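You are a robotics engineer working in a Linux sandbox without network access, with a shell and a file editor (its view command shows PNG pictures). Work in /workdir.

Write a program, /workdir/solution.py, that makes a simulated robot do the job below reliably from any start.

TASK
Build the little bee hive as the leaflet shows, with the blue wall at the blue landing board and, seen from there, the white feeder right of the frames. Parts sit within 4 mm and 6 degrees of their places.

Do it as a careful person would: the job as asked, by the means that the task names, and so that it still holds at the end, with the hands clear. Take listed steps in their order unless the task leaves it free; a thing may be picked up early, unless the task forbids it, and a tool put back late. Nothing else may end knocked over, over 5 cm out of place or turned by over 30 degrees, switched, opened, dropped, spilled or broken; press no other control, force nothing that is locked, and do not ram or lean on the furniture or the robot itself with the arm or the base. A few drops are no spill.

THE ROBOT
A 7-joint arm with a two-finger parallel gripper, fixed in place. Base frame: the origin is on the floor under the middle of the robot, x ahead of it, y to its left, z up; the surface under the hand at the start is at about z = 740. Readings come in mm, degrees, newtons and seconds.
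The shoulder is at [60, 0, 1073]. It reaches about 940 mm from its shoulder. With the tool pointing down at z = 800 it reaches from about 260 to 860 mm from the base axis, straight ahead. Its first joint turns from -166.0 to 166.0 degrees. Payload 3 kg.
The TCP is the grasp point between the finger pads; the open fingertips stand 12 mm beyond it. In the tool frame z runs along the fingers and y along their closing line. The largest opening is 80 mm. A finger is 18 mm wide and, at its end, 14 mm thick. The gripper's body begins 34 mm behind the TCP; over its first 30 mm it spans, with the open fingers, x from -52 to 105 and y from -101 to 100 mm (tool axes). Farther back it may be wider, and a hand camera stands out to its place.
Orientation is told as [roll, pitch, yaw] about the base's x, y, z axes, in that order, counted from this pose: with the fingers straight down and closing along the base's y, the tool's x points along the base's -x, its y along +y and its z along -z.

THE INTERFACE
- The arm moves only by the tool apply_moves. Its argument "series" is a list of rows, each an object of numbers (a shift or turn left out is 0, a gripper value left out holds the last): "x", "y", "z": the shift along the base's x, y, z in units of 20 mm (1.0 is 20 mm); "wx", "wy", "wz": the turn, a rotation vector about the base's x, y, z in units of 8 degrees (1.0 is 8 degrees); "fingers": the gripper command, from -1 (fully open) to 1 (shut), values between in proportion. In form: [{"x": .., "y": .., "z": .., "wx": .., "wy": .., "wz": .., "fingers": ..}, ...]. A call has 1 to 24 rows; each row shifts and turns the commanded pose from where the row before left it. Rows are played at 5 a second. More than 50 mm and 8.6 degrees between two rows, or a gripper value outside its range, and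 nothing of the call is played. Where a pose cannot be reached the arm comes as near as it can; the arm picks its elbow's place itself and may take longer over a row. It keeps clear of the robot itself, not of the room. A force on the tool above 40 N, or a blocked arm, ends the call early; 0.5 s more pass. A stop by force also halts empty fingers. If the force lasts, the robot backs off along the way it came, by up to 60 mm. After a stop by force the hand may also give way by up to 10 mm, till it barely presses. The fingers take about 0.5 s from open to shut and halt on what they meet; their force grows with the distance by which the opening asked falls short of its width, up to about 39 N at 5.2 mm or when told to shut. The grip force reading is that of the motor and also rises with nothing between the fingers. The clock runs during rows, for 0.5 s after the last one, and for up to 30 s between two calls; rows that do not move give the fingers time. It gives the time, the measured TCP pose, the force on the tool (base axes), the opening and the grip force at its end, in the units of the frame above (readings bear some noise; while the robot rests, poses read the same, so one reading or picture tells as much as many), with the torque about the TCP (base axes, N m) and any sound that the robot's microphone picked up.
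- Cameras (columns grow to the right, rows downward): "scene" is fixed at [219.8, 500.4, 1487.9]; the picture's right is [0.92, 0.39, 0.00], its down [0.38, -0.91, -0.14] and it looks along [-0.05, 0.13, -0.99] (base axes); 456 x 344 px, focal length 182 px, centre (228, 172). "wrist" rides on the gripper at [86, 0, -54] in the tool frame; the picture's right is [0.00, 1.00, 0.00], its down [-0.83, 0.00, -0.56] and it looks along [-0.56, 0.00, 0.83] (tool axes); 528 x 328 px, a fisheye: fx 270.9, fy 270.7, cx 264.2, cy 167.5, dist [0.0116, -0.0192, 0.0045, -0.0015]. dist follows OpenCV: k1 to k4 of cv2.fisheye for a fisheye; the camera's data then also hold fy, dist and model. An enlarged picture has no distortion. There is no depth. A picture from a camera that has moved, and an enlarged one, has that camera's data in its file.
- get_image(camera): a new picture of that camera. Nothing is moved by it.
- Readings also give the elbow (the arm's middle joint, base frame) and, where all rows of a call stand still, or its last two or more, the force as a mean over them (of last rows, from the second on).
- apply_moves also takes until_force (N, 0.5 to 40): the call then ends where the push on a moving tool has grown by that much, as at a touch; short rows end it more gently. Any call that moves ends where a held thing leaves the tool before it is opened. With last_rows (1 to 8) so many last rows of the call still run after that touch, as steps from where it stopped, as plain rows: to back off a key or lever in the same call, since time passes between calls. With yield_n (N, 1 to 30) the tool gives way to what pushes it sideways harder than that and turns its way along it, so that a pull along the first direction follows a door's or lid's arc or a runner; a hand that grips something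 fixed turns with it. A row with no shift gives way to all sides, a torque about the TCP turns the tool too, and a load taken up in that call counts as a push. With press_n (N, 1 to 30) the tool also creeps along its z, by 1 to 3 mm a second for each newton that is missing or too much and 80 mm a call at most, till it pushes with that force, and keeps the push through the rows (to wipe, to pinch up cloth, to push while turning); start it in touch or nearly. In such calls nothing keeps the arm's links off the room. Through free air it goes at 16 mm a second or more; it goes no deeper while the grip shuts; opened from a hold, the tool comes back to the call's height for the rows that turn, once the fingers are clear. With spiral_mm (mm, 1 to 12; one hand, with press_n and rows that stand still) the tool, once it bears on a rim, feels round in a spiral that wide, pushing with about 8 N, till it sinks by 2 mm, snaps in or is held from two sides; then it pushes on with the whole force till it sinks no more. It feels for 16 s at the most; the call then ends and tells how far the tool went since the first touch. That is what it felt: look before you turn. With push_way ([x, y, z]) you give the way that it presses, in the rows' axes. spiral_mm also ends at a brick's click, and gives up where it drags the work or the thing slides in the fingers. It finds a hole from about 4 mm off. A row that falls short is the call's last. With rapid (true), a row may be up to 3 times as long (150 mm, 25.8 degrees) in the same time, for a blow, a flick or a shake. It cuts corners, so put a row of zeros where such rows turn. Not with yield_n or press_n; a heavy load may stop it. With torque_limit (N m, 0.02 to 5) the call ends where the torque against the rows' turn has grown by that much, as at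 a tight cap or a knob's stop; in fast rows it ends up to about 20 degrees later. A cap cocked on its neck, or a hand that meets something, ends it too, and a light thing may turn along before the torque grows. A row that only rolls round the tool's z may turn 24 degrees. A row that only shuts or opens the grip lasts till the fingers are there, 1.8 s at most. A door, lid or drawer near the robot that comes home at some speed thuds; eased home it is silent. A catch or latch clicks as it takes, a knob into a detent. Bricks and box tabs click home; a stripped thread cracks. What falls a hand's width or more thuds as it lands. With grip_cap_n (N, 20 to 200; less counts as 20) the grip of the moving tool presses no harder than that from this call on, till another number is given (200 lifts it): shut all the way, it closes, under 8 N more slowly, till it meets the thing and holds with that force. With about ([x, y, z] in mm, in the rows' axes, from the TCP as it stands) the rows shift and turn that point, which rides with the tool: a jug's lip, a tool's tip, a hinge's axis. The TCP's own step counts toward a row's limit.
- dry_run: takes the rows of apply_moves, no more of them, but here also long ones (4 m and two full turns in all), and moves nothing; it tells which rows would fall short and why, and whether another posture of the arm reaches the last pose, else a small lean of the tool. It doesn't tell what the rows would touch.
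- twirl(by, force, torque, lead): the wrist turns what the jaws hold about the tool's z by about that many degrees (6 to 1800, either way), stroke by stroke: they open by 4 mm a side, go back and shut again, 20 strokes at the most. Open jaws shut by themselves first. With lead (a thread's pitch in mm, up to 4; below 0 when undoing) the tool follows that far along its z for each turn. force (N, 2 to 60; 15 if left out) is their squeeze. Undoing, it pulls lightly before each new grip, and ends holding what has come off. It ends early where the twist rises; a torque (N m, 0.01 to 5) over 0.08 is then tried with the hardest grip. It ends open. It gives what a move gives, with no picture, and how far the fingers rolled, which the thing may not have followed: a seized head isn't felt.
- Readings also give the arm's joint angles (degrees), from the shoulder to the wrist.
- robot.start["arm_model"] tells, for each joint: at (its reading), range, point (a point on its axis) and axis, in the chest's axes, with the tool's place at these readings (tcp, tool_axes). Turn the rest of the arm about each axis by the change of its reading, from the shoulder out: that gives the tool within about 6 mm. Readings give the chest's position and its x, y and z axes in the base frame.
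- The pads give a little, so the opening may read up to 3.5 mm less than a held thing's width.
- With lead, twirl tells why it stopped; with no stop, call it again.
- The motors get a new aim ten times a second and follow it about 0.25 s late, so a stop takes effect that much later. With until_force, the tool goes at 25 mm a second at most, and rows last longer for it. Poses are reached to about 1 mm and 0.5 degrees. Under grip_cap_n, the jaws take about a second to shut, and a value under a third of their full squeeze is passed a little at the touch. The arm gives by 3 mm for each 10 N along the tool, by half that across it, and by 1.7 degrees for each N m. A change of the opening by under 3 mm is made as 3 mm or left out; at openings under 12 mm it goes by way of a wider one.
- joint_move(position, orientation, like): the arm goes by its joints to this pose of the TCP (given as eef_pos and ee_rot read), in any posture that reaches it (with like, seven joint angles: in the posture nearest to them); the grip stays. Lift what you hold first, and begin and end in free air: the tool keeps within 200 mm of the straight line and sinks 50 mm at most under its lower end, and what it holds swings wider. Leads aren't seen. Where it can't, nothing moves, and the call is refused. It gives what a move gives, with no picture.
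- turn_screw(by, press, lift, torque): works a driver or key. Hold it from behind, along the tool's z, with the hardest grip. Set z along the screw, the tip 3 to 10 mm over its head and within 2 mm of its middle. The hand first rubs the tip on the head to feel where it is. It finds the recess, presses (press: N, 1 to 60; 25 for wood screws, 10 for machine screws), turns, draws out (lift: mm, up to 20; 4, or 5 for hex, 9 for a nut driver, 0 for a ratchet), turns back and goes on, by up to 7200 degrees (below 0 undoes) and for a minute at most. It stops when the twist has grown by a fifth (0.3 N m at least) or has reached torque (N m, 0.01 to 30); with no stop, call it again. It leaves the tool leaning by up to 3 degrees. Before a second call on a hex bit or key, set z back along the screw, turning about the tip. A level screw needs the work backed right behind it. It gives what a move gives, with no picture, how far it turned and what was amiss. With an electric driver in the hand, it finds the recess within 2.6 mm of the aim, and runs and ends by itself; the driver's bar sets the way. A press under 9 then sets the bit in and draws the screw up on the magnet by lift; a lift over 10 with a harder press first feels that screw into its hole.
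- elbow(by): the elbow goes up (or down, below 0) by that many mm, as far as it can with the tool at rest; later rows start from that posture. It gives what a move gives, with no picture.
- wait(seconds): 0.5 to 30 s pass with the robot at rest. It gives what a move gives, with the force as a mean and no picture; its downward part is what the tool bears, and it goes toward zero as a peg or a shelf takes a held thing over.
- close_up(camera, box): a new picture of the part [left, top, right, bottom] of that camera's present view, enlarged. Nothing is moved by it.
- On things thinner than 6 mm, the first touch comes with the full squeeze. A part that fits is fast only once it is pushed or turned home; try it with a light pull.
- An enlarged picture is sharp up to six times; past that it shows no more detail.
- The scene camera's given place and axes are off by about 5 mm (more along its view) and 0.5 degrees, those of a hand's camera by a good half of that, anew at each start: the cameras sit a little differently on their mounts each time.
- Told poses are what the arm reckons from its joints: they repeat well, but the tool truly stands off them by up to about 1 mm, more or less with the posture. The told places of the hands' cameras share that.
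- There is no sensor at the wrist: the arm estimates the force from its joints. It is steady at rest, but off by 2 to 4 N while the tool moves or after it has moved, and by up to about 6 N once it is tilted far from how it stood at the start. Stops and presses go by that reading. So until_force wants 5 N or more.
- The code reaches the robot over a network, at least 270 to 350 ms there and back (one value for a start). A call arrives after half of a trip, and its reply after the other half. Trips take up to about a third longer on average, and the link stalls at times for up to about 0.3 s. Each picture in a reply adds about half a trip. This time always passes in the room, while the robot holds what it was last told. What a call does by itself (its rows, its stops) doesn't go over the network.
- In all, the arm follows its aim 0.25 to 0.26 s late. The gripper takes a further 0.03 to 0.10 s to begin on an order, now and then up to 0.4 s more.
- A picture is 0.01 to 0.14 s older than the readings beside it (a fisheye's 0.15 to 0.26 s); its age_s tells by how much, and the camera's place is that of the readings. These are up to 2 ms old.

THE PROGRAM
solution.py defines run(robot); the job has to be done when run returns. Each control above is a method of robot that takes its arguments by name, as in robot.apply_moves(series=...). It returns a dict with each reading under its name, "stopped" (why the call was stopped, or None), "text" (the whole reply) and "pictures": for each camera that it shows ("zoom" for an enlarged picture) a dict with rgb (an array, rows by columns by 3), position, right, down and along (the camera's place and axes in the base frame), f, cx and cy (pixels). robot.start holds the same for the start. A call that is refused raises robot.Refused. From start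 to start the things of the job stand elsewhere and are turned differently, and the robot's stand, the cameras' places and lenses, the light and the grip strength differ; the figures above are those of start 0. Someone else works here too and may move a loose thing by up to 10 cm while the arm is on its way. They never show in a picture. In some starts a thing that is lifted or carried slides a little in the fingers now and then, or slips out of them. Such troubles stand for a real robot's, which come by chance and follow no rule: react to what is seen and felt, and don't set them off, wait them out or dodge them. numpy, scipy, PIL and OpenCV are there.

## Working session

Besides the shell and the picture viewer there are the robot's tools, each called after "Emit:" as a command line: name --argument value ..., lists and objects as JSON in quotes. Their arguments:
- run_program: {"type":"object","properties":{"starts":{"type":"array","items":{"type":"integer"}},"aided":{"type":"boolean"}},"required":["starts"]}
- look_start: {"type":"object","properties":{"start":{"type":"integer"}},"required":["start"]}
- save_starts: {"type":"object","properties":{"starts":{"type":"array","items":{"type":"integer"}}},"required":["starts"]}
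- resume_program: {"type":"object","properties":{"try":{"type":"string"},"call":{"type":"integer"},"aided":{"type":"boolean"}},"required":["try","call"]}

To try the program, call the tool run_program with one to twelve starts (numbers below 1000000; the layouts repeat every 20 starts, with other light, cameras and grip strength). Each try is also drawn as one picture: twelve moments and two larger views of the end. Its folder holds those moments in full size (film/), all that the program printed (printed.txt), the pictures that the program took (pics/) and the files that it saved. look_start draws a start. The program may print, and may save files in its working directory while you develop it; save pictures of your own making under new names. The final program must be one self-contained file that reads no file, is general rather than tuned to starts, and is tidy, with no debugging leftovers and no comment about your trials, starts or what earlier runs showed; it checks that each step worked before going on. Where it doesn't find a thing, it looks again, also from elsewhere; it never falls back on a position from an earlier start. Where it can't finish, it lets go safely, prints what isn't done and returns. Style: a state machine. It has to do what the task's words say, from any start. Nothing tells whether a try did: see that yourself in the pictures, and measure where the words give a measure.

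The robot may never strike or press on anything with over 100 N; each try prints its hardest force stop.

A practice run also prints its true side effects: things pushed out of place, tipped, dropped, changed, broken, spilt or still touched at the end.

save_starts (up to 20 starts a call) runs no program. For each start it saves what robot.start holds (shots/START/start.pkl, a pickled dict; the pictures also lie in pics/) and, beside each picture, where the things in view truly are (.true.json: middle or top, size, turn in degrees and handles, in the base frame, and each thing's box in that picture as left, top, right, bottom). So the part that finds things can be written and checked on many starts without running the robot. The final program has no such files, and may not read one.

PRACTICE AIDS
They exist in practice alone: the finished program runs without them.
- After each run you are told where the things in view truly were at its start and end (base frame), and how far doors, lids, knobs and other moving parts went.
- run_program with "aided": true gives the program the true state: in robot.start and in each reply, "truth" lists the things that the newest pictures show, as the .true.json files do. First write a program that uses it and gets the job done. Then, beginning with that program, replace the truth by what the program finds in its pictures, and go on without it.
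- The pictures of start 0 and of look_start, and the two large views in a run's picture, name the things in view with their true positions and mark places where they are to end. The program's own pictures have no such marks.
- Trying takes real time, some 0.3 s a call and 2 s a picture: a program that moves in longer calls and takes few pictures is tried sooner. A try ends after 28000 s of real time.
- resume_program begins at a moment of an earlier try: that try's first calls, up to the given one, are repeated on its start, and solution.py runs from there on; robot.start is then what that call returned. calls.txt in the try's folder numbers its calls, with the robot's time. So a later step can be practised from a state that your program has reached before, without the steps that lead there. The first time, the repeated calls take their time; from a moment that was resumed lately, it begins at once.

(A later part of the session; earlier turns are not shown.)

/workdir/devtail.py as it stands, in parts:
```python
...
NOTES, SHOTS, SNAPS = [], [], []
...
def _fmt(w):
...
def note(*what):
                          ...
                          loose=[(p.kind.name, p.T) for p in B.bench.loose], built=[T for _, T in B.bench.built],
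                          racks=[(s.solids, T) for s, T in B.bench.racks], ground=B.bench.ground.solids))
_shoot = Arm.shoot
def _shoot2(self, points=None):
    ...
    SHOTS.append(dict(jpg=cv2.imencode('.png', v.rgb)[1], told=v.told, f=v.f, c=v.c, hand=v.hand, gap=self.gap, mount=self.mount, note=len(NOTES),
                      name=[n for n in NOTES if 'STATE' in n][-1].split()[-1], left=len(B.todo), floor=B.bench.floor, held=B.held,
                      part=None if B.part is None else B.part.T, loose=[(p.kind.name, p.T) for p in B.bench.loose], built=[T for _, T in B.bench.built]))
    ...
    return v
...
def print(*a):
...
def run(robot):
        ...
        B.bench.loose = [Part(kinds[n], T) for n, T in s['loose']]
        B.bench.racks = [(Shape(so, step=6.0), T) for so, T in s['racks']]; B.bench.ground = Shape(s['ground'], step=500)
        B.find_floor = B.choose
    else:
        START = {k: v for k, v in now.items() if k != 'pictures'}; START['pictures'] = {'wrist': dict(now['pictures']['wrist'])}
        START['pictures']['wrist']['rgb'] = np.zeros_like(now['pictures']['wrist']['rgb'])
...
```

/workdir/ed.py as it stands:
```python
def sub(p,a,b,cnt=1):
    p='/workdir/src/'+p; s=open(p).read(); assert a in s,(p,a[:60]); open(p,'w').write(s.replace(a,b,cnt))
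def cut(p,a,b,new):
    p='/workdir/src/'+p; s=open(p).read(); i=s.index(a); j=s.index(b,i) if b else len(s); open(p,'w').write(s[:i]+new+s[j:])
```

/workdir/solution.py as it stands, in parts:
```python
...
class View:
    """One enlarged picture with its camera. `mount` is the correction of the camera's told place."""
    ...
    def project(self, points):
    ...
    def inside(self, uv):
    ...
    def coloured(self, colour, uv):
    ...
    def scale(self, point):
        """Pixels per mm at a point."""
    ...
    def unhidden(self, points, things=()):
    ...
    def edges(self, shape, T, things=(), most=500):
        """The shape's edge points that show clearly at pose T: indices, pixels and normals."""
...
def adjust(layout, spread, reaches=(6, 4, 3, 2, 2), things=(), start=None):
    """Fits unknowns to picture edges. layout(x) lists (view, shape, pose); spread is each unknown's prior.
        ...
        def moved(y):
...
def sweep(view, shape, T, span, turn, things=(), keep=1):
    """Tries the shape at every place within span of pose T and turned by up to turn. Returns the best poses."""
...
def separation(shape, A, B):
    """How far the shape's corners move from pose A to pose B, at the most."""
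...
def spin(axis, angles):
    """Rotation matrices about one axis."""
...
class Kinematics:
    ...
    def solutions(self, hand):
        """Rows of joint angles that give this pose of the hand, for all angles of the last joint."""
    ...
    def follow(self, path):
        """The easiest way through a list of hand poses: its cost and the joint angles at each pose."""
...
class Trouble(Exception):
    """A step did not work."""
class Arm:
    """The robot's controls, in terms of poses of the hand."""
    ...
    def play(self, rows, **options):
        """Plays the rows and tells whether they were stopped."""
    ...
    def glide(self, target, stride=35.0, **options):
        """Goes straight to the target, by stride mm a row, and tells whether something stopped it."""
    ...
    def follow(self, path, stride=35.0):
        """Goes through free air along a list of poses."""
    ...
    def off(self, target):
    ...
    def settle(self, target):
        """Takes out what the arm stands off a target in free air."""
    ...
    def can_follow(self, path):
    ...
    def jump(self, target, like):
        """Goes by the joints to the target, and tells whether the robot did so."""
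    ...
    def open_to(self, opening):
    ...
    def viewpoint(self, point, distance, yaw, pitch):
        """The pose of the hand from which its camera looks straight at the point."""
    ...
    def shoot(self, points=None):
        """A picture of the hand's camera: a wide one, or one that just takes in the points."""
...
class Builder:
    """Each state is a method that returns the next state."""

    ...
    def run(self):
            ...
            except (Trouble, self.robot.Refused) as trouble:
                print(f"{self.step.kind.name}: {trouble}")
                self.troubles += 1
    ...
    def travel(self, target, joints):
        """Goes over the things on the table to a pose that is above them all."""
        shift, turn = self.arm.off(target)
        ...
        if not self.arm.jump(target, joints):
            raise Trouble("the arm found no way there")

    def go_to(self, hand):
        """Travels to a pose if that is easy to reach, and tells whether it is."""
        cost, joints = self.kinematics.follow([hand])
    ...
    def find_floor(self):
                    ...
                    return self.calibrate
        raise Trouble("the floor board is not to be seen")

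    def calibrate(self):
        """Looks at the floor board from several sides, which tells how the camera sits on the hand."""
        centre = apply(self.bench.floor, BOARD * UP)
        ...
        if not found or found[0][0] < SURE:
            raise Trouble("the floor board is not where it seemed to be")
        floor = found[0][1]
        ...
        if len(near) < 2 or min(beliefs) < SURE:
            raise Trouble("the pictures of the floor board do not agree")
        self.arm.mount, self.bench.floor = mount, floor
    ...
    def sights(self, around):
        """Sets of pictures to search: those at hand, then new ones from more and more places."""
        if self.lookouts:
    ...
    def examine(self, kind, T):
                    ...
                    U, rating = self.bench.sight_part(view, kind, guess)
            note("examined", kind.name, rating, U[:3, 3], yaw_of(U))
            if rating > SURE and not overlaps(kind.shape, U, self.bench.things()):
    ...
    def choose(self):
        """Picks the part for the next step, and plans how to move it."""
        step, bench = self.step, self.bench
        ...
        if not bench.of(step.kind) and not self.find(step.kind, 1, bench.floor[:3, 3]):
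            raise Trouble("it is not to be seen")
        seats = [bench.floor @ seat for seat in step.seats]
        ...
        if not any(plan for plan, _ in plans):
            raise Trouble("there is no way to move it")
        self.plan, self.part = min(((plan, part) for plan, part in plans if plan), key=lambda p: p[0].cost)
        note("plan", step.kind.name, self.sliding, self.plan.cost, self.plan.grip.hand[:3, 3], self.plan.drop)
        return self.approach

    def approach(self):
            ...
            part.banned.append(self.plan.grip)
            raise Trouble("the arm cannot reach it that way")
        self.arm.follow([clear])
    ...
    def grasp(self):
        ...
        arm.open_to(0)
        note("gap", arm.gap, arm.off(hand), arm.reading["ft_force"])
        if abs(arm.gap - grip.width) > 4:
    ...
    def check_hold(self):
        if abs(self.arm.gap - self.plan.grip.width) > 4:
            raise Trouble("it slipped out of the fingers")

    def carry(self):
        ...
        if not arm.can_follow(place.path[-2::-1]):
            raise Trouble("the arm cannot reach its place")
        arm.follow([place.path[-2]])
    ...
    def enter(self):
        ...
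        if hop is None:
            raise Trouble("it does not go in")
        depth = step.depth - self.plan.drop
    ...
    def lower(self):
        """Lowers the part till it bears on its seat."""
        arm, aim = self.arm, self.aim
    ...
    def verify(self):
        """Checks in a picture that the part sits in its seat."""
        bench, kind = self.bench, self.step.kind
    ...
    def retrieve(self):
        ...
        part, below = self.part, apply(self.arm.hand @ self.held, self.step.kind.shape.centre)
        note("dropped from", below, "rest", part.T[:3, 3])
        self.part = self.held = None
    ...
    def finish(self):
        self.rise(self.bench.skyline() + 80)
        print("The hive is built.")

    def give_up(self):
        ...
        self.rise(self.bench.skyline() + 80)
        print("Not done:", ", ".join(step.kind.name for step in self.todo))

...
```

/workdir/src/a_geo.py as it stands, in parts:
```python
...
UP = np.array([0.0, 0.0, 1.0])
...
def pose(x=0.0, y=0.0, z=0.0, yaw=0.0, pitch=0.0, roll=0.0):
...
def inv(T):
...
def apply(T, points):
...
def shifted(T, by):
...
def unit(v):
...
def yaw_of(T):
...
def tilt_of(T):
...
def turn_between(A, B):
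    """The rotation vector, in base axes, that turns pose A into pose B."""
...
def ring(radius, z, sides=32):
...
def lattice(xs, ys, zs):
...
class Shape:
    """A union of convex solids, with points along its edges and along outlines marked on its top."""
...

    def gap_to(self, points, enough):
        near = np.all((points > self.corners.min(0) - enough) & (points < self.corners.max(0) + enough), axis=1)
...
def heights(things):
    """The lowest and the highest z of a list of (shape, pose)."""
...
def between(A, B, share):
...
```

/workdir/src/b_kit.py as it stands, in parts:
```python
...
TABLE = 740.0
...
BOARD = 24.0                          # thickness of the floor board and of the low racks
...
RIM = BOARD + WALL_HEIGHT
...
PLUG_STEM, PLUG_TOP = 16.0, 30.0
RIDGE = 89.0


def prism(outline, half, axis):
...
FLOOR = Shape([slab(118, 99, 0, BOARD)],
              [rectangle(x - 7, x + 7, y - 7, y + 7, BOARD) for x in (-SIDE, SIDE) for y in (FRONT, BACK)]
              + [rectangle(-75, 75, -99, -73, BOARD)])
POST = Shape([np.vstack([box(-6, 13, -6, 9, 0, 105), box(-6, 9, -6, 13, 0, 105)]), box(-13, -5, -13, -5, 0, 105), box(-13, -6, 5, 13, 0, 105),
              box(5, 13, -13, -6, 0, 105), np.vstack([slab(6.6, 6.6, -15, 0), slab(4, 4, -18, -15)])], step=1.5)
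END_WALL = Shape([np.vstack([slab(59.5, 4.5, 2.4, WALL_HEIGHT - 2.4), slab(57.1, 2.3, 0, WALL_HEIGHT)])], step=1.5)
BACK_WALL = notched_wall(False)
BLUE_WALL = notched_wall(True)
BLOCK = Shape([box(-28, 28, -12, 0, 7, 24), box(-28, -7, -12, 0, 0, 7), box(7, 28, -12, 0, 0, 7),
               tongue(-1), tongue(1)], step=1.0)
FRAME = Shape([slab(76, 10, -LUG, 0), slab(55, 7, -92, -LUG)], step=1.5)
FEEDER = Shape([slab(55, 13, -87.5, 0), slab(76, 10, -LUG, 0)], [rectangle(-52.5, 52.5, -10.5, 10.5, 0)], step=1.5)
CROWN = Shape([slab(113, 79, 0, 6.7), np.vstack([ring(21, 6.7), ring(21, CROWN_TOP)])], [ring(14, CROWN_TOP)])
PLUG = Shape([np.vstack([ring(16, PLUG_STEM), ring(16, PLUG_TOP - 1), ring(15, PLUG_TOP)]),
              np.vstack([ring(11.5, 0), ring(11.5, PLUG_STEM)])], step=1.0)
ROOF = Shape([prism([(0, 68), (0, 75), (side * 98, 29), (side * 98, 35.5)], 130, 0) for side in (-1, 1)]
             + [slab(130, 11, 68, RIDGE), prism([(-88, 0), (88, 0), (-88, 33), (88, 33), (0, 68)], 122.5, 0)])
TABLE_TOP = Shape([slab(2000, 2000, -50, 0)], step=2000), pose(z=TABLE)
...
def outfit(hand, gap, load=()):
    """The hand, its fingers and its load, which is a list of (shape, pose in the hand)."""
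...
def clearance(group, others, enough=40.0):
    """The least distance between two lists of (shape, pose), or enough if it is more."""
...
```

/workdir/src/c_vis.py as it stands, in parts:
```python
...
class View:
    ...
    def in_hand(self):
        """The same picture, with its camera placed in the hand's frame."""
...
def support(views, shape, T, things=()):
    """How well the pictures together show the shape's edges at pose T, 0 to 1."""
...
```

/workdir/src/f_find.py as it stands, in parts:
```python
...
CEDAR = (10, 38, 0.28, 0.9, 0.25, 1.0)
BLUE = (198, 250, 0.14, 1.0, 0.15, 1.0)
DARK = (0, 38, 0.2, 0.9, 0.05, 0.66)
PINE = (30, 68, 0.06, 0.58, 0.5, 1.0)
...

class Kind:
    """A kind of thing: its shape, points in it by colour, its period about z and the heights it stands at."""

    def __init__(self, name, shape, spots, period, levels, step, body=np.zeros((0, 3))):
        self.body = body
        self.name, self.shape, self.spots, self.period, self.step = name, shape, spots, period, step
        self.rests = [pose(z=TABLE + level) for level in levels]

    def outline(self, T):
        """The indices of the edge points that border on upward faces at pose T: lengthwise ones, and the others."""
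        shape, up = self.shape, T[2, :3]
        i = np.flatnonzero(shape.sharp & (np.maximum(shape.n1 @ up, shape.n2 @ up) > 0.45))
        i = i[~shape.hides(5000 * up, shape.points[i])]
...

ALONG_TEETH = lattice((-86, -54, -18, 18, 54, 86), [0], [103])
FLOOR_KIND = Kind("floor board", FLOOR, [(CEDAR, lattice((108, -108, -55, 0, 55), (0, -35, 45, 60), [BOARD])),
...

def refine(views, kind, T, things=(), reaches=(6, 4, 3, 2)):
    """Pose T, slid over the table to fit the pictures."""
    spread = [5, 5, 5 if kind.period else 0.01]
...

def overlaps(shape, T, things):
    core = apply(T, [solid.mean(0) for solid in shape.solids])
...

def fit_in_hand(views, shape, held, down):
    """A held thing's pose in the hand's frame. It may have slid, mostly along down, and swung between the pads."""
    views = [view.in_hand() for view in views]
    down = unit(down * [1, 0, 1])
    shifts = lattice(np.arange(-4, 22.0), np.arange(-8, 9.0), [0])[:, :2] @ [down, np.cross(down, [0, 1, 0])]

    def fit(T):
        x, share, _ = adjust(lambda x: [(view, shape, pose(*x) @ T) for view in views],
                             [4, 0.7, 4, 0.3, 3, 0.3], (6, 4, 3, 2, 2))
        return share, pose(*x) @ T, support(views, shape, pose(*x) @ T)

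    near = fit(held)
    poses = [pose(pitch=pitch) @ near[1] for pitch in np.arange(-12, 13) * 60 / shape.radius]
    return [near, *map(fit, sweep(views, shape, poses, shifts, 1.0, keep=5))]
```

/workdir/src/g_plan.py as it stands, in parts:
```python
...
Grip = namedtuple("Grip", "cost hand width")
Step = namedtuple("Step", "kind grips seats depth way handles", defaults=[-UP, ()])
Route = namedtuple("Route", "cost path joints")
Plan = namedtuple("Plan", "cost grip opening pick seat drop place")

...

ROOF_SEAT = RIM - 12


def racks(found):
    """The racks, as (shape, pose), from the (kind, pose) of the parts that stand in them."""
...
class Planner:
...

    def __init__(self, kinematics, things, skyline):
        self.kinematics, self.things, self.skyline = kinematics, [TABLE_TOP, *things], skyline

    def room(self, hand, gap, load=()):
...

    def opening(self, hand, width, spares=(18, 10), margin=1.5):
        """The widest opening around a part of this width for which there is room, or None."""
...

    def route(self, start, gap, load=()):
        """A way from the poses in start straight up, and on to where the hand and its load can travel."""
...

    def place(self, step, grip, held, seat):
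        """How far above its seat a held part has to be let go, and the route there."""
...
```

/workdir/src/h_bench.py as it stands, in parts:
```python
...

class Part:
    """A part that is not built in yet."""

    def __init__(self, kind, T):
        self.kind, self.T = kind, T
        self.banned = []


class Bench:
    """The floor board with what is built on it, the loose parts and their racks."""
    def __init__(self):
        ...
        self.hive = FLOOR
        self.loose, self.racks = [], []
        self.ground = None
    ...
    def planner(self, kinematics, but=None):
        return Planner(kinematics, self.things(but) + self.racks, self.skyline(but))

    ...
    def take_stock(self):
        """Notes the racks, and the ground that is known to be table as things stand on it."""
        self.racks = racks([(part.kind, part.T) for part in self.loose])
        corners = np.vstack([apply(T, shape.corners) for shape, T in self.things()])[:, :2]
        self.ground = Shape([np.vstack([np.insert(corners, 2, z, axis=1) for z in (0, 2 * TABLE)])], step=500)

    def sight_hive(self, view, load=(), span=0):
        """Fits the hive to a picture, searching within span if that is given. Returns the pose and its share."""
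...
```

```bash
cd /workdir; export OMP_NUM_THREADS=1; cp -r src /tmp/src_012; python - <<'EOF'
from ed import *
cut('f_find.py','class Kind:','    def outline(','''class Kind:
    """A kind of thing: its shape, its period about z, the heights it stands at and the step of a search for it.

    Spots are points that show their colour from above when it stands, those of its body do so however it lies.
    """

    def __init__(self, name, shape, period, levels, step, spots, body=None):
        self.name, self.shape, self.period, self.step = name, shape, period, step
        self.spots, self.body = spots, body or spots
        self.rests = [pose(z=TABLE + level) for level in levels]

''')
cut('f_find.py','ALONG_TEETH =','KIT = {','''TEETH = lattice((-18, -86, -54, 18, 54, 86), [0], [103])
LONG_WALL = lattice((0, -84, 84, -42, 42), [0], (52, 20, 84))
FLOOR_KIND = Kind("floor board", FLOOR, 360, [0], 7.0,
                  [(CEDAR, lattice((108, -108, -55, 0, 55), (0, -35, 45, 60), [BOARD])),
                   (BLUE, lattice((0, -35, 35, -66, 66), [-86], [BOARD]))])
POST_KIND = Kind("post", POST, 360, [BOARD], 1.6, [(DARK, lattice((2, 9), (2, 9), [104]))],
                 [(DARK, np.vstack([[2, 2, 52], lattice((-6, 6), (-6, 6), (97, 8, 70, 35))]))])
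END_KIND = Kind("end wall", END_WALL, 180, [6], 2.5, [(CEDAR, lattice((0, -28, 28, -55, 55), [0], [104]))],
                [(CEDAR, lattice((0, -50, 50), [0], (52, 10, 95)))])
BACK_KIND = Kind("notched wall", BACK_WALL, 180, [6], 2.5, [(CEDAR, TEETH)], [(CEDAR, LONG_WALL)])
BLUE_KIND = Kind("blue wall", BLUE_WALL, 180, [6], 2.5, [(BLUE, TEETH)], [(BLUE, LONG_WALL)])
BLOCK_KIND = Kind("entrance block", BLOCK, 360, [0], 2.0, [(YELLOW, lattice((0, -23, 23), [-6], [22]))],
                  [(YELLOW, np.vstack([lattice((0, -22, 22), [-6], (13, 19)), lattice((-15, 15), (-6, 5), [5])]))])
FRAME_KIND = Kind("frame", FRAME, 180, [101.4], 3.0, [(PINE, lattice((0, -35, 35, -70, 70), (-4, 4), [0]))],
                  [(PINE, lattice((0, -35, 35, -68, 68), [0], [-5])), (COMB, lattice((0, -32, 32), [0], (-30, -66)))])
FEEDER_KIND = Kind("feeder", FEEDER, 180, [101.4, 87.5], 3.0, [(WHITE, lattice((-62, -71, 62, 71), (-4, 4), [0]))],
                   [(WHITE, np.vstack([lattice((-62, -69, 62, 69), [0], [-5]), lattice((-42, 0, 42), [0], (-45, -75))]))])
CROWN_KIND = Kind("crown board", CROWN, 180, [0], 6.0,
                  [(PINE, lattice((102, -102, -50, 50), (25, -25, -68, 68), [6.7]))])
PLUG_KIND = Kind("plug", PLUG, 0, [0], 2.0, [(RED, np.vstack([[0, 0, PLUG_TOP], ring(10, PLUG_TOP, 6)]))],
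                 [(RED, np.vstack([[0, 0, 24], ring(10, 24, 6)]))])
ROOF_KIND = Kind("roof", ROOF, 180, [0], 7.0, [(GREEN, lattice((0, -60, 60, -118, 118), (-88, 88), [39])),
                                               (GREEN, lattice((0, -60, 60, -118, 118), [0], [RIDGE]))])
''')
sub('f_find.py','WHITE = ','COMB = (24, 52, 0.5, 1.0, 0.12, 1.0)\nWHITE = ')
cut('f_find.py','def refine(','def overlaps','''def nudged(shape, T, x):
    """Pose T, shifted by x[:3] and turned by x[3:] about the shape's middle, in base axes."""
    centre = apply(T, shape.centre)
    return pose(*(centre + x[:3]), *x[3:]) @ pose(*-centre) @ T


def refine(views, kind, T, things=(), reaches=(6, 4, 3, 2), lift=0.01, tilt=0.01):
    """Pose T fitted to the pictures. It slides over the table, and may rise and tilt by about so much."""
    spread = [5, 5, lift, 5 if kind.period else tilt, tilt, tilt]
    x = adjust(lambda x: [(view, kind.shape, nudged(kind.shape, T, x)) for view in views], spread, reaches, things)[0]
    return nudged(kind.shape, T, x)


def belief(views, kind, T, things=()):
    """How well the pictures confirm a thing at pose T by its edges and its colours, 0 to 1."""
    def colours(groups):
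        seen, right = np.zeros((2, len(groups)))
        for view, (k, (colour, points)) in itertools.product(views, enumerate(groups)):
            points = apply(T, points)
            uv = view.project(points[view.unhidden(points, things)])
            seen[k] += view.inside(uv).sum()
            right[k] += view.coloured(colour, uv).sum()
        return np.mean((right + 0.5) / (seen + 1))

    return support(views, kind.shape, T, things) * max(colours(kind.spots), colours(kind.body))


''')
cut('f_find.py','def fit_in_hand(',None,'''def fit_in_hand(views, shape, held, down):
    """A held thing's pose in the hand's frame, and the share of its edges that were found.

    It may have slid from the pose `held`, mostly along down, and swung between the pads.
    """
    views = [view.in_hand() for view in views]

    def fit(T):
        x, share, _ = adjust(lambda x: [(view, shape, pose(*x) @ T) for view in views],
                             [4, 0.7, 4, 0.3, 3, 0.3], (6, 4, 3, 2, 2))
        return pose(*x) @ T, share

    near, share = fit(held)
    down = unit(down * [1, 0, 1])
    shifts = lattice(np.arange(-4, 25.0), np.arange(-7, 8.0), [0])[:, :2] @ [down, np.cross(down, [0, 1, 0])]
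    poses = [pose(pitch=pitch) @ near for pitch in np.arange(-14, 15) * min(60 / shape.radius, 2)]
    far, best = max(map(fit, sweep(views, shape, poses, shifts, 1.0, keep=5)), key=lambda f: f[1], default=(near, 0))
    return (far, best) if best > share + 0.12 else (near, share)


# ---------------------------------------------------------------- finding a part however it lies

class Cloud:
    """For each cell of a box over the table, how likely the pictures make it that a colour is there."""
    CELL = 5.0

    def __init__(self, views, colour, centre, span, things):
        self.corner = np.r_[centre[:2] - span, TABLE - self.CELL / 2]
        self.size = (np.array([2 * span, 2 * span, 260]) / self.CELL).astype(int)
        places = self.corner + self.CELL * np.indices(self.size).reshape(3, -1).T
        shown = np.array([view.coloured(colour, view.project(places)) for view in views])
        cells = np.flatnonzero((shown.sum(0) >= 2) & (places[:, 2] > TABLE))
        for shape, T in things:
            cells = cells[shape.distance(apply(inv(T), places[cells])) > 0]
        points = places[cells]
        seen = np.array([view.inside(view.project(points)) & view.unhidden(points, things) for view in views])
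        votes = np.sum(seen & shown[:, cells], axis=0)
        self.likely = np.zeros(len(places))
        self.likely[cells] = ((votes + 0.5) / (seen.sum(0) + 1)) ** 2
        self.places = places[self.likely > 0.55]

    def at(self, points):
        cell = np.clip(((points - self.corner) / self.CELL + 0.5).astype(int), 0, self.size - 1)
        return self.likely[np.ravel_multi_index(np.moveaxis(cell, -1, 0), self.size)]


def edge_scores(views, shape, i, R, t, blur):
    """The mean contrast along the shape's edge points i, for each of many poses (R, t)."""
    total, count = np.zeros((2, len(R)))
    points, tangents = (np.einsum("nij,mj->nmi", R, v[i]) for v in (shape.points, shape.tangents))
    points += t[:, None]
    for view in views:
        eye = np.einsum("nji,nj->ni", R, view.eye - t)
        facing = [eye @ n[i].T > np.sum(n[i] * shape.points[i], axis=1) for n in (shape.n1, shape.n2)]
        uv = view.project(points)
        along = unit(view.project(points + tangents) - uv)
        contrast = view.contrast(uv, along[..., ::-1] * [1, -1], round(blur * view.scale(t.mean(0)) + 0.5))
        visible = (facing[0] | facing[1]) & view.inside(uv)
        total += np.sum(np.sqrt(np.minimum(contrast, 0.3)) * visible, axis=1)
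        count += visible.sum(1)
    return total / (count + len(i) / 4)


def hunt(views, kind, centre, span, things):
    """The likeliest pose of a thing that lies anyhow within span of the centre, as (belief, pose).

    Random poses are sifted by colour, then climb by their edges, and the best are fitted.
    """
    shape, random = kind.shape, np.random.default_rng(0)
    clouds = [(Cloud(views, colour, centre, span, things), points) for colour, points in kind.body]
    anchors, anchor = clouds[0][0].places, kind.body[0][1][0]
    if not len(anchors):
        return 0.0, None

    def colours(R, t):
        return np.mean([cloud.at(np.einsum("nij,mj->nmi", R, points) + t[:, None]).mean(1)
                        for cloud, points in clouds], axis=0)

    def scores(R, t, blur):
        sunk = np.maximum(TABLE - 3 - (R[:, 2] @ shape.corners.T).min(1) - t[:, 2], 0)
        return edge_scores(views, shape, edge, R, t, blur) * np.sqrt(colours(R, t)) * np.exp(-sunk / 20)

    def best(values, count, R, t):
        order = np.argsort(-values)[:count]
        return R[order], t[order]

    sharp = np.flatnonzero(shape.sharp)
    edge = random.choice(sharp[shape.outermost(shape.points[sharp])], 48, replace=False)
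    square = Rotation.create_group("O").as_matrix()
    found = []
    for batch in range(24):
        R = (spin(UP, random.uniform(0, 90, 60000)) @ random.choice(square, 60000) if batch % 3 == 0
             else Rotation.random(60000, random).as_matrix())
        t = random.choice(anchors, len(R)) - R @ anchor
        R, t = best(colours(R, t), 2500, R, t)
        found.append(best(scores(R, t, 4.0), 14, R, t))
    R, t = map(np.concatenate, zip(*found))
    for size in (5.0, 4.0, 3.0, 3.0, 2.0, 2.0, 1.3, 1.0):
        jitter = random.normal(0, size, (len(R), 40, 6)) * random.random((len(R), 40, 1))
        jitter[:, 0] = 0
        turns = Rotation.from_rotvec(jitter[..., 3:].reshape(-1, 3) * 1.5 / shape.radius).as_matrix()
        middles = (t + R @ shape.centre)[:, None] + jitter[..., :3]
        R = turns @ np.repeat(R, 40, axis=0)
        t = middles.reshape(-1, 3) - R @ shape.centre
        values = scores(R, t, 0.7 * size).reshape(-1, 40)
        chosen = values.argmax(1) + 40 * np.arange(len(values))
        R, t = best(values.max(1), int(0.85 * len(values)), R[chosen], t[chosen])

    def fit(T):
        T = refine(views, kind, T, things, (6, 4, 3, 2), 5, 5)
        return belief(views, kind, T, things) * (not overlaps(shape, T, things)), T

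    poses = []
    for T in (np.vstack([np.c_[r, p], [0, 0, 0, 1]]) for r, p in zip(R, t)):
        if len(poses) < 10 and all(separation(shape, T, U) > 12 for U in poses):
            poses.append(T)
    fits = sorted(map(fit, poses), key=lambda f: -f[0])
    return max(fits + [fit(T @ flip) for _, T in fits[:2] for flip in flips(kind)], key=lambda f: f[0])


def flips(kind):
    """The turns of a kind that leave its bulk about where it is."""
    points = np.vstack([points for _, points in kind.body])
    middle, extent = (points.min(0) + points.max(0)) / 2, np.ptp(kind.shape.corners, axis=0)
    turns = [R for R in Rotation.create_group("O").as_matrix() if np.abs(np.abs(R @ extent) - extent).max() < 15]
    return [np.vstack([np.c_[R, middle - R @ middle], [0, 0, 0, 1]]) for R in turns]
''')
sub('a_geo.py','''    def gap_to(self''','''    def outermost(self, points):
        """Which of the points lie on the shape's convex hull, or nearly."""
        planes = ConvexHull(self.corners).equations
        return (points @ planes[:, :3].T + planes[:, 3]).max(1) > -3.5

    def gap_to(self''')
cut('h_bench.py','class Part:','class Bench','''class Part:
    """A part that is not built in yet. A fallen one is taken before others of its kind."""

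    def __init__(self, kind, T, fallen=False):
        self.kind, self.T, self.fallen = kind, T, fallen
        self.banned = []


''')
sub('h_bench.py','self.loose, self.racks = [], []','self.loose, self.racks, self.homes = [], [], []')
sub('h_bench.py','''        self.racks = racks([(part.kind, part.T) for part in self.loose])
''','''        self.homes = [(part.kind, part.T) for part in self.loose]
        self.racks = racks(self.homes)
''')
cut('h_bench.py','    def sight_hive(',None,'''    def sight_hive(self, views, span=0):
        """Fits the hive to pictures, searching within span if that is given. Returns the pose and its support."""
        hiding, starts = self.others(), [self.floor]
        if span:
            ticks = np.arange(-span, span + 1, 5.0)
            poses = [slid(self.floor, [0, 0, yaw]) for yaw in range(-45, 46, 3)]
            starts += sweep(views, self.hive, poses, lattice(ticks, ticks, [0]), 5.0, hiding, keep=5)
        fits = [slid(T, adjust(lambda x: [(view, self.hive, slid(T, x)) for view in views],
                               [3, 3, 1], (8, 5, 3, 2), hiding)[0]) for T in starts]
        return max(((T, support(views, self.hive, T, hiding)) for T in fits), key=lambda fit: fit[1])

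    def shows_hive(self, views):
        return sum(len(view.edges(self.hive, self.floor, self.others())[0]) for view in views) > 60

    def sight_part(self, views, kind, T, but=None):
        """Fits a part near pose T to pictures. Returns the pose and the belief in it."""
        things = self.things(but)
        fits = [refine(views, kind, T @ pose(yaw=turn), things, (9, 6, 4, 3, 2))
                for turn in ((0, 90, 180, 270) if kind is POST_KIND and but is None else (0,))]
        return max(((U, belief(views, kind, U, things)) for U in fits), key=lambda fit: fit[1])
''')

# planner
sub('g_plan.py','''Plan = namedtuple("Plan", "cost grip opening pick seat drop place")''','''Pick = namedtuple("Pick", "cost grip opening route")
Place = namedtuple("Place", "cost goal drop route")
Plan = namedtuple("Plan", "purpose pick place")
BUILD, SET_DOWN, SLIDE = "build", "set down", "slide"''')
cut('g_plan.py','    def opening(self','    def route(','''    def opening(self, hand, width, spares=(18, 10, 6), margin=1.5):
        """The widest opening around a part of this width for which there is room, or None."""
        return next((width + spare for spare in spares if self.fits(hand, width + spare, margin)), None)

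''')
cut('g_plan.py','    def place(self',None,'''    def pick(self, step, grip, T):
        """The way to take a part at pose T with this grip, or None."""
        hand = T @ grip.hand
        opening = tilt_of(hand) < STEEPEST and self.opening(hand, grip.width)
        route = opening and self.route([hand], opening, [(step.kind.shape, inv(grip.hand))])
        return Pick(grip.cost + route.cost + (grip.width + 18 - opening) / 8, grip, opening, route) if route else None

    def place(self, step, width, held, goals):
        """The easiest way to bring a held part to one of the goals, or None. It may be let go a little above it."""
        places = []
        for goal in goals:
            hand = goal @ inv(held)
            drops = range(22 if step.kind in (FRAME_KIND, FEEDER_KIND) and goal[2, 3] > TABLE + 95 else 1)
            drop = next((h for h in drops if tilt_of(hand) < STEEPEST and self.fits(shifted(hand, h * UP), width, 0.8)),
                        None)
            if drop is not None:
                start = [shifted(hand, drop * UP)]
                if step.way[2] == 0:
                    start.append(shifted(hand, -50 * goal[:3, :3] @ step.way + 12 * UP))
                route = self.route(start, width, [(step.kind.shape, held)])
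                if route:
                    places.append(Place(route.cost + drop / 4, goal, drop, route))
        return min(places, key=lambda place: place.cost, default=None)

    def plan(self, step, T, seats, banned=()):
        """The easiest way to take the part at pose T and bring it to one of the seats, or None."""
        best, least = None, np.inf
        for grip in step.grips:
            if least <= grip.cost + 0.15:
                break
            pick = not any(grip is g for g in banned) and self.pick(step, grip, T)
            place = pick and self.place(step, grip.width, inv(grip.hand), seats)
            if place and pick.cost + place.cost < least:
                best, least = Plan(BUILD, pick, place), pick.cost + place.cost
        return best

    def set_down(self, step, T, seats, goals, banned=()):
        """A plan to move the part at pose T to the first of the goals at which it is better off, or None."""
        picks = [self.pick(step, grip, T) for grip in step.grips + step.handles if not any(grip is g for g in banned)]
        picks = sorted(filter(None, picks), key=lambda pick: pick.cost)
        for goal in goals if picks else ():
            if clearance([(step.kind.shape, goal)], self.parts, 3.0) < 3:
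                continue
            for pick in [pick for pick in picks if tilt_of(goal @ pick.grip.hand) < STEEPEST][:8]:
                place = self.place(step._replace(way=-UP), pick.grip.width, inv(pick.grip.hand), [goal])
                if place:
                    if tilt_of(goal) < tilt_of(T) - 45 or self.plan(step, goal, seats):
                        return Plan(SET_DOWN, pick, place)
                    break
        return None

    def slide(self, step, T, seats, ground, banned=()):
        """A plan to slide the part at pose T over the ground to where it is easy to take, or None."""
        shape, easy = step.kind.shape, step._replace(grips=step.grips[:8])
        handles = [(grip, self.opening(T @ grip.hand, grip.width)) for grip in step.handles
                   if not any(grip is g for g in banned) and len(self.kinematics.solutions(T @ grip.hand))]
        shifts = np.vstack([[0, 0, 0], *(ring(radius, 0, 12) for radius in (45, 90, 135, 180))])
        moves = [(x, y, turn) for x, y, _ in shifts for turn in (range(-150, 151, 30) if step.kind.period else [0])
                 if not (x or y) or ground.distance(T[None, :3, 3] + [x, y, 0])[0] < -shape.radius / 3]
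        for move in sorted(moves, key=lambda m: np.hypot(*m[:2]) + abs(m[2]) * shape.radius / 50):
            way = [slid(T, k * np.array(move)) for k in np.linspace(0, 1, 8)]
            if (any(clearance([(shape, U)], self.things[1:], 10.0) < min(k + 1, 8) for k, U in enumerate(way[1:]))
                    or not any(self.fits(way[-1] @ g.hand, g.width + 22, 2.5) for g in easy.grips)):
                continue
            then = self.plan(easy, way[-1], seats)
            for grip, opening in handles if then and then.pick.route.cost < 2.5 else ():
                hands = [U @ grip.hand for U in way]
                if opening and all(self.fits(hand, opening, 1.5) for hand in hands):
                    there, away = self.route(hands[::-1], opening), self.route(hands, opening)
                    if there and away:
                        return Plan(SLIDE, Pick(there.cost, grip, opening, there._replace(path=there.path[-3:])),
                                    Place(away.cost, way[-1], 0, away))
        return None
''')
sub('g_plan.py','''    def __init__(self, kinematics, things, skyline):
        self.kinematics, self.things, self.skyline = kinematics, [TABLE_TOP, *things], skyline
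''','''    def __init__(self, kinematics, parts, fixtures, skyline):
        self.kinematics, self.parts, self.skyline = kinematics, parts, skyline
        self.things = [TABLE_TOP, *parts, *fixtures]
''')
sub('h_bench.py','self.things(but) + self.racks, self.skyline(but)','self.things(but), self.racks, self.skyline(but)')
sub('g_plan.py','defaults=[-UP, ()]','defaults=[-UP, []]')
sub('g_plan.py','\n\nROOF_SEAT = RIM - 12\n','')
sub('b_kit.py','RIDGE = 89.0\n','RIDGE = 89.0\nROOF_SEAT = RIM - 10\n')
sub('g_plan.py','BUILD, SET_DOWN, SLIDE = "build", "set down", "slide"\n','BUILD, SET_DOWN, SLIDE = "build", "set down", "slide"\nSTEEPEST = 66.0    # the most that the hand is leaned\n')
EOF
cat > src/i_build.py <<'EOF'


# ---------------------------------------------------------------- the state machine

HIGH = TABLE + 285.0                     # the hand stays above this over parts of the table that it does not know
HINT, THERE, SURE = 0.25, 0.38, 0.5      # beliefs: worth a closer look, still in its place, settled
STANCES = [(0, 20), (-65, 4), (65, 4), (0, 52), (0, -5), (0, 32), (-50, 20), (50, 20), (0, 8), (0, 44),
           (180, 20), (180, 4), (0, -18), (-50, 44), (50, 44), (180, 44), (0, 60)]     # turn and pitch of a look
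HOPS = [(0, 0), (2, 0), (-2, 0), (0, 2), (0, -2), (2, 2), (-2, -2), (-2, 2), (2, -2), (4, 0), (-4, 0), (0, 4), (0, -4)]
WALLS = (END_KIND, BACK_KIND, BLUE_KIND)
PATIENCE = 6                             # troubles in one step before the work is given up


def note(*what):
    pass


class Builder:
    """Each state is a method that returns the next state."""

    def __init__(self, robot):
        self.robot, self.arm, self.bench = robot, Arm(robot), Bench()
        self.kinematics = self.arm.kinematics
        self.todo = leaflet_steps()
        self.lookouts, self.close_ups = [], []
        self.part = self.plan = self.origin = self.aim = None
        self.held = self.looks = None    # the held part's pose in the hand: as it is taken to be, as last seen
        self.troubles = self.misses = 0

    def run(self):
        state = self.find_floor
        while state:
            note("STATE", state.__name__)
            try:
                state = state()
            except (Trouble, self.robot.Refused) as trouble:
                print(f"{self.step.kind.name}: {trouble}")
                self.troubles += 1
                state = self.recover if self.troubles < PATIENCE + 3 else self.give_up

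    @property
    def step(self):
        return self.todo[0]

    @property
    def load(self):
        return [] if self.held is None else [(self.part.kind.shape, self.held)]

    @property
    def seats(self):
        return [self.bench.floor @ seat for seat in self.step.seats]

    @property
    def goal(self):
        """Where the held part is to go; a seat moves with the floor board."""
        planned = self.plan.place.goal
        if self.plan.purpose != BUILD:
            return planned
        return min(self.seats, key=lambda seat: np.linalg.norm(turn_between(seat, planned)))

    @property
    def sideways(self):
        return self.plan.purpose == BUILD and self.step.way[2] == 0

    # ---- getting about

    def rise(self, level):
        hand = self.arm.hand
        lift = level - heights(outfit(hand, self.arm.gap, self.load))[0]
        if lift > 6:
            self.arm.play(self.arm.rows(hand, shifted(hand, lift * UP), 30.0, 7.0))

    def travel(self, target, joints):
        """Goes over the things on the table to a pose that is above them all."""
        shift, turn = self.arm.off(target)
        if shift < 150 and turn < 20 and np.abs(joints - self.arm.joints).max() < 40:
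            return self.arm.follow([target])
        tipping = 0 if self.held is None else abs(tilt_of(target @ self.held) - tilt_of(self.arm.hand @ self.held))
        self.rise(self.bench.skyline(self.part) + 55 + tipping)
        if not self.arm.jump(target, joints):
            raise Trouble("the arm found no way there")

    def go_to(self, hand):
        """Travels to a pose if that is easy to reach, and tells whether it is."""
        cost, joints = self.kinematics.follow([hand])
        if cost < 3:
            self.travel(hand, joints[0])
        return cost < 3

    def looks_at(self, point, radius=None):
        """Pictures of a place from high up, each from another side, enlarged to the radius if one is given."""
        azimuth, taken = self.kinematics.azimuth(point), []
        level = max(HIGH, self.bench.skyline() + 60)
        for turn, pitch in STANCES:
            hands = (self.arm.viewpoint(point, distance, azimuth + turn, pitch) for distance in range(250, 990, 15))
            hand = next(T for T in hands if heights(outfit(T, 80))[0] > level)
            along = (hand @ self.arm.camera)[:3, 2]
            if all(along @ other < 0.945 for other in taken) and self.go_to(hand):
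                taken.append(along)
                yield self.arm.shoot(radius and point + ring(radius, 0, 8))

    def pictures(self, point, count, radius=None):
        return list(itertools.islice(self.looks_at(point, radius), count))

    def spot(self, azimuth, radius):
        return apply(pose(*self.kinematics.shoulder[:2], TABLE, azimuth), [radius, 0, 0])

    # ---- getting to know the table

    def find_floor(self):
        self.arm.open_to(80)
        scene = [View(self.robot.get_image(camera="scene")["pictures"]["scene"])] * (self.troubles < 2)
        for views in itertools.chain([scene], (self.pictures(self.spot(a, 560), 1) for a in (60, 20, -20, -60, 100, -100))):
            for rating, T in locate(views, FLOOR_KIND, self.kinematics.shoulder, 900):
                note("floor", rating, T[:2, 3])
                if rating > THERE:
                    self.bench.floor = T
                    return self.calibrate
        raise Trouble("the floor board is not to be seen")

    def calibrate(self):
        """Looks at the floor board from several sides, which tells how the camera sits on the hand."""
        centre = apply(self.bench.floor, BOARD * UP)
        azimuth = self.kinematics.azimuth(centre)
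        radius = np.linalg.norm((centre - self.kinematics.shoulder)[:2]) + 75
        self.lookouts = [self.arm.shoot() for turn in (34, -28, 0)
                         if self.go_to(self.arm.viewpoint(self.spot(azimuth + turn, radius), 490, azimuth + turn, 18))]
        found = locate(self.lookouts[-1:], FLOOR_KIND, centre, 250)
        if not found or found[0][0] < HINT:
            raise Trouble("the floor board is not where it seemed to be")
        floor = found[0][1]
        near = [self.arm.shoot(apply(floor, 1.1 * FLOOR.corners))
                for turn, pitch, distance in ((-80, 5, 330), (0, 34, 300), (80, 5, 330), (0, 0, 300))
                if self.go_to(self.arm.viewpoint(apply(floor, BOARD * UP), distance, azimuth + turn, pitch))]
        mount, floor, share = calibrate(self.lookouts + near, floor)
        beliefs = [belief([view], FLOOR_KIND, floor) for view in near]
        note("cal", found[0][0], mount[:3, 3], share, beliefs, floor[:2, 3], yaw_of(floor))
        if len(near) < 2 or min(beliefs) < SURE:
            raise Trouble("the pictures of the floor board do not agree")
        self.arm.mount, self.bench.floor = mount, floor
        return self.survey

    def survey(self):
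        for kind, count in KIT.items():
            self.find(kind, count)
        self.bench.take_stock()
        self.lookouts, self.troubles = [], 0
        return self.choose

    def places(self):
        """Places on the table around the floor board."""
        azimuth = self.kinematics.azimuth(self.bench.floor[:3, 3])
        return [self.spot(azimuth + turn, radius) for turn, radius in
                ((25, 360), (-15, 400), (-25, 780), (25, 720), (0, 700), (55, 500), (-50, 560))]

    def sights(self):
        """Sets of pictures to search: those at hand, then new ones from more and more places."""
        yield self.lookouts
        yield from (views for _, views in self.close_ups[::-1])
        yield from (self.pictures(place, 1) for place in self.places())

    def find(self, kind, count):
        """Searches until count parts of the kind are known that stand as they should, and tells whether they are."""
        bench, doubted = self.bench, []
        for views in self.sights():
            missing = count - len(bench.of(kind))
            for rating, T in locate(views, kind, bench.floor[:3, 3], 680, bench.things(), missing + 1):
                if rating > HINT and not any(alike(kind, T, U, 8) for U in doubted):
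                    doubted.append(T)
                    note("hint", kind.name, rating, T[:2, 3])
                    self.examine(kind, T)
                    if len(bench.of(kind)) >= count:
                        return True
        return False

    def examine(self, kind, T):
        """Looks closer, from two sides, at what may be a part, and notes it if it is one."""
        bench, centre = self.bench, apply(T, kind.shape.centre)
        at_hand = [views for point, views in self.close_ups
                   if np.linalg.norm((point - centre)[:2]) + kind.shape.radius < 165]
        for views in at_hand[-1:] + [None]:
            if views is None:
                views = self.pictures(centre, 2, max(kind.shape.radius + 30, 130))
                self.close_ups.append((centre, views))
            if len(views) < 2:
                continue
            fits = [bench.sight_part(views, kind, T)]
            if fits[0][1] < 0.65:
                fits += [bench.sight_part(views, kind, guess)
                         for _, guess in locate(views, kind, centre, kind.shape.radius + 20, bench.things())]
            U, rating = max(fits, key=lambda fit: fit[1])
            note("examined", kind.name, rating, U[:3, 3], yaw_of(U))
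            if rating > SURE and not overlaps(kind.shape, U, bench.things()):
                return bench.loose.append(Part(kind, U))

    # ---- taking a part

    def choose(self):
        """Picks the part for the next step, and plans how to move it."""
        step, bench = self.step, self.bench
        self.part, self.close_ups = None, []
        if self.troubles >= PATIENCE:
            return self.give_up
        if not bench.of(step.kind) and not self.find(step.kind, 1):
            raise Trouble("it is not to be seen")
        parts = bench.of(step.kind)
        for group in [part for part in parts if part.fallen], [part for part in parts if not part.fallen]:
            for method in (self.direct_plan, self.indirect_plan):
                plans = [(plan, part) for plan, part in zip(map(method, group), group) if plan]
                if plans:
                    self.plan, self.part = min(plans, key=lambda p: p[0].pick.cost + p[0].place.cost)
                    note("plan", step.kind.name, self.plan.purpose, self.plan.pick.cost, self.plan.place.cost, self.plan.pick.grip.hand[:3, 3], tilt_of(self.plan.pick.grip.hand), self.plan.place.drop)
                    return self.approach
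        raise Trouble("there is no way to move it")

    def direct_plan(self, part):
        return self.bench.planner(self.kinematics, part).plan(self.step, part.T, self.seats, part.banned)

    def indirect_plan(self, part):
        """A plan that first brings the part to where it can be taken better."""
        bench, planner = self.bench, self.bench.planner(self.kinematics, part)
        on_table = tilt_of(part.T) < 4 and part.T[2, 3] < TABLE + 4
        return (on_table and planner.slide(self.step, part.T, self.seats, bench.ground, part.banned)
                or planner.set_down(self.step, part.T, self.seats, bench.berths(part), part.banned))

    def still_there(self):
        """Fits the part to a new picture. Returns how far it is from where it was taken to be, or None."""
        part = self.part
        view = self.arm.shoot(apply(part.T, part.kind.shape.centre) + ring(part.kind.shape.radius + 20, 0, 8))
        if len(view.edges(part.kind.shape, part.T, self.bench.things(part))[0]) < 30:
            return 0.0
        T, rating = self.bench.sight_part([view], part.kind, part.T, part)
        note("there", rating, apply(inv(part.T), T[:3, 3]), yaw_of(inv(part.T) @ T))
        if rating < THERE:
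            return None
        way, part.T = separation(part.kind.shape, T, part.T), T
        return way

    def approach(self):
        """Goes above the part and then near it, checking each time that it is still where it was."""
        arm, part, pick = self.arm, self.part, self.plan.pick
        hand, clear, top = pick.route.path
        if arm.gap < 70:
            arm.open_to(80)
        self.travel(top, pick.route.joints)
        if not arm.can_follow([clear, hand]):
            part.banned.append(pick.grip)
            raise Trouble("the arm cannot reach it that way")
        for near in (False, True):
            between_pads = unit(UP - hand[2, 1] * hand[:3, 1])
            arm.follow([shifted(part.T @ pick.grip.hand, 45 * between_pads) if near else clear])
            way = self.still_there()
            if way is None or way > 5:
                print(f"{part.kind.name}: it has moved")
                self.troubles += 0.5
                arm.follow([clear, top])
                return self.search if way is None else self.choose
        return self.grasp

    def grasp(self):
        arm, part, pick = self.arm, self.part, self.plan.pick
        hand = part.T @ pick.grip.hand
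        arm.open_to(pick.opening)
        met = arm.glide(hand, 5.0, until_force=10)
        if not met:
            arm.settle(hand)
            arm.open_to(0)
        note("gap", met, arm.gap, arm.off(hand), arm.reading["ft_force"])
        if met or abs(arm.gap - pick.grip.width) > 4:
            print(f"{part.kind.name}: the fingers did not get hold of it")
            self.troubles += 1
            arm.open_to(pick.opening)
            arm.follow(pick.route.path[1:], 15.0)
            return self.search
        self.held = self.looks = inv(pick.grip.hand)
        self.origin = part.T
        return self.slide if self.plan.purpose == SLIDE else self.lift

    def slide(self):
        path = self.plan.place.route.path
        self.arm.follow(path[1:-2], 12.0)
        self.part.T = self.arm.hand @ self.held
        self.arm.open_to(self.plan.pick.opening)
        self.held = None
        self.arm.follow(path[-2:])
        self.part.banned = []
        return self.choose

    # ---- bringing it to its place

    def holding(self):
        return abs(self.arm.gap - self.plan.pick.grip.width) < 5

    def check_hold(self):
        if not self.holding():
            raise Trouble("it slipped out of the fingers")

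    def lift(self):
        self.arm.follow([shifted(self.arm.hand, 20 * UP)], 7.0)
        self.arm.follow(self.plan.pick.route.path[1:], 25.0)
        self.check_hold()
        return self.carry

    def carry(self):
        arm, route = self.arm, self.plan.place.route
        self.part.T = arm.hand @ self.held
        self.travel(route.path[-1], route.joints)
        self.check_hold()
        if not arm.can_follow(route.path[-2::-1]):
            self.part.banned.append(self.plan.pick.grip)
            raise Trouble("the arm cannot reach its place")
        arm.follow([route.path[-2]])
        return self.align

    def sight_held(self, views):
        """Fits the held part to the pictures. A slide counts only if it is more than the camera's error."""
        shape = self.part.kind.shape
        self.check_hold()
        looks, share = fit_in_hand(views, shape, self.looks, -views[-1].hand[2, :3])
        foot = shape.corners[:, 2].min() * UP
        shift = apply(inv(self.held) @ looks, foot) - foot
        turn = np.linalg.norm(turn_between(self.held, looks))
        note("held", share, shift, turn)
        if share > 0.5 and (np.linalg.norm(shift[:2]) > 4.5 or turn * shape.radius > 210):
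            self.held = shifted(looks, [0, self.held[1, 3] - looks[1, 3], 0])
        elif share > 0.5 and abs(shift[2]) > 3.5:
            self.held = self.held @ pose(z=shift[2])
        change, self.looks = separation(shape, self.looks, looks), looks if share > 0.5 else self.looks
        self.part.T = views[-1].hand @ self.held
        return change

    def sight_hive(self, views):
        """Fits the hive to the pictures, as far as they show it, and tells how far it has moved."""
        bench, before = self.bench, self.bench.floor
        if not bench.shows_hive(views):
            return 0.0
        for span in (0, 125):
            floor, rating = bench.sight_hive(views, span)
            note("hive", span, rating, (inv(before) @ floor)[:2, 3], yaw_of(inv(before) @ floor))
            if rating > SURE:
                bench.floor = floor
                return separation(FLOOR, before, floor)
        raise Trouble("the hive is not where it was")

    def align(self):
        """Brings the part to just before its goal, by what the camera sees of both."""
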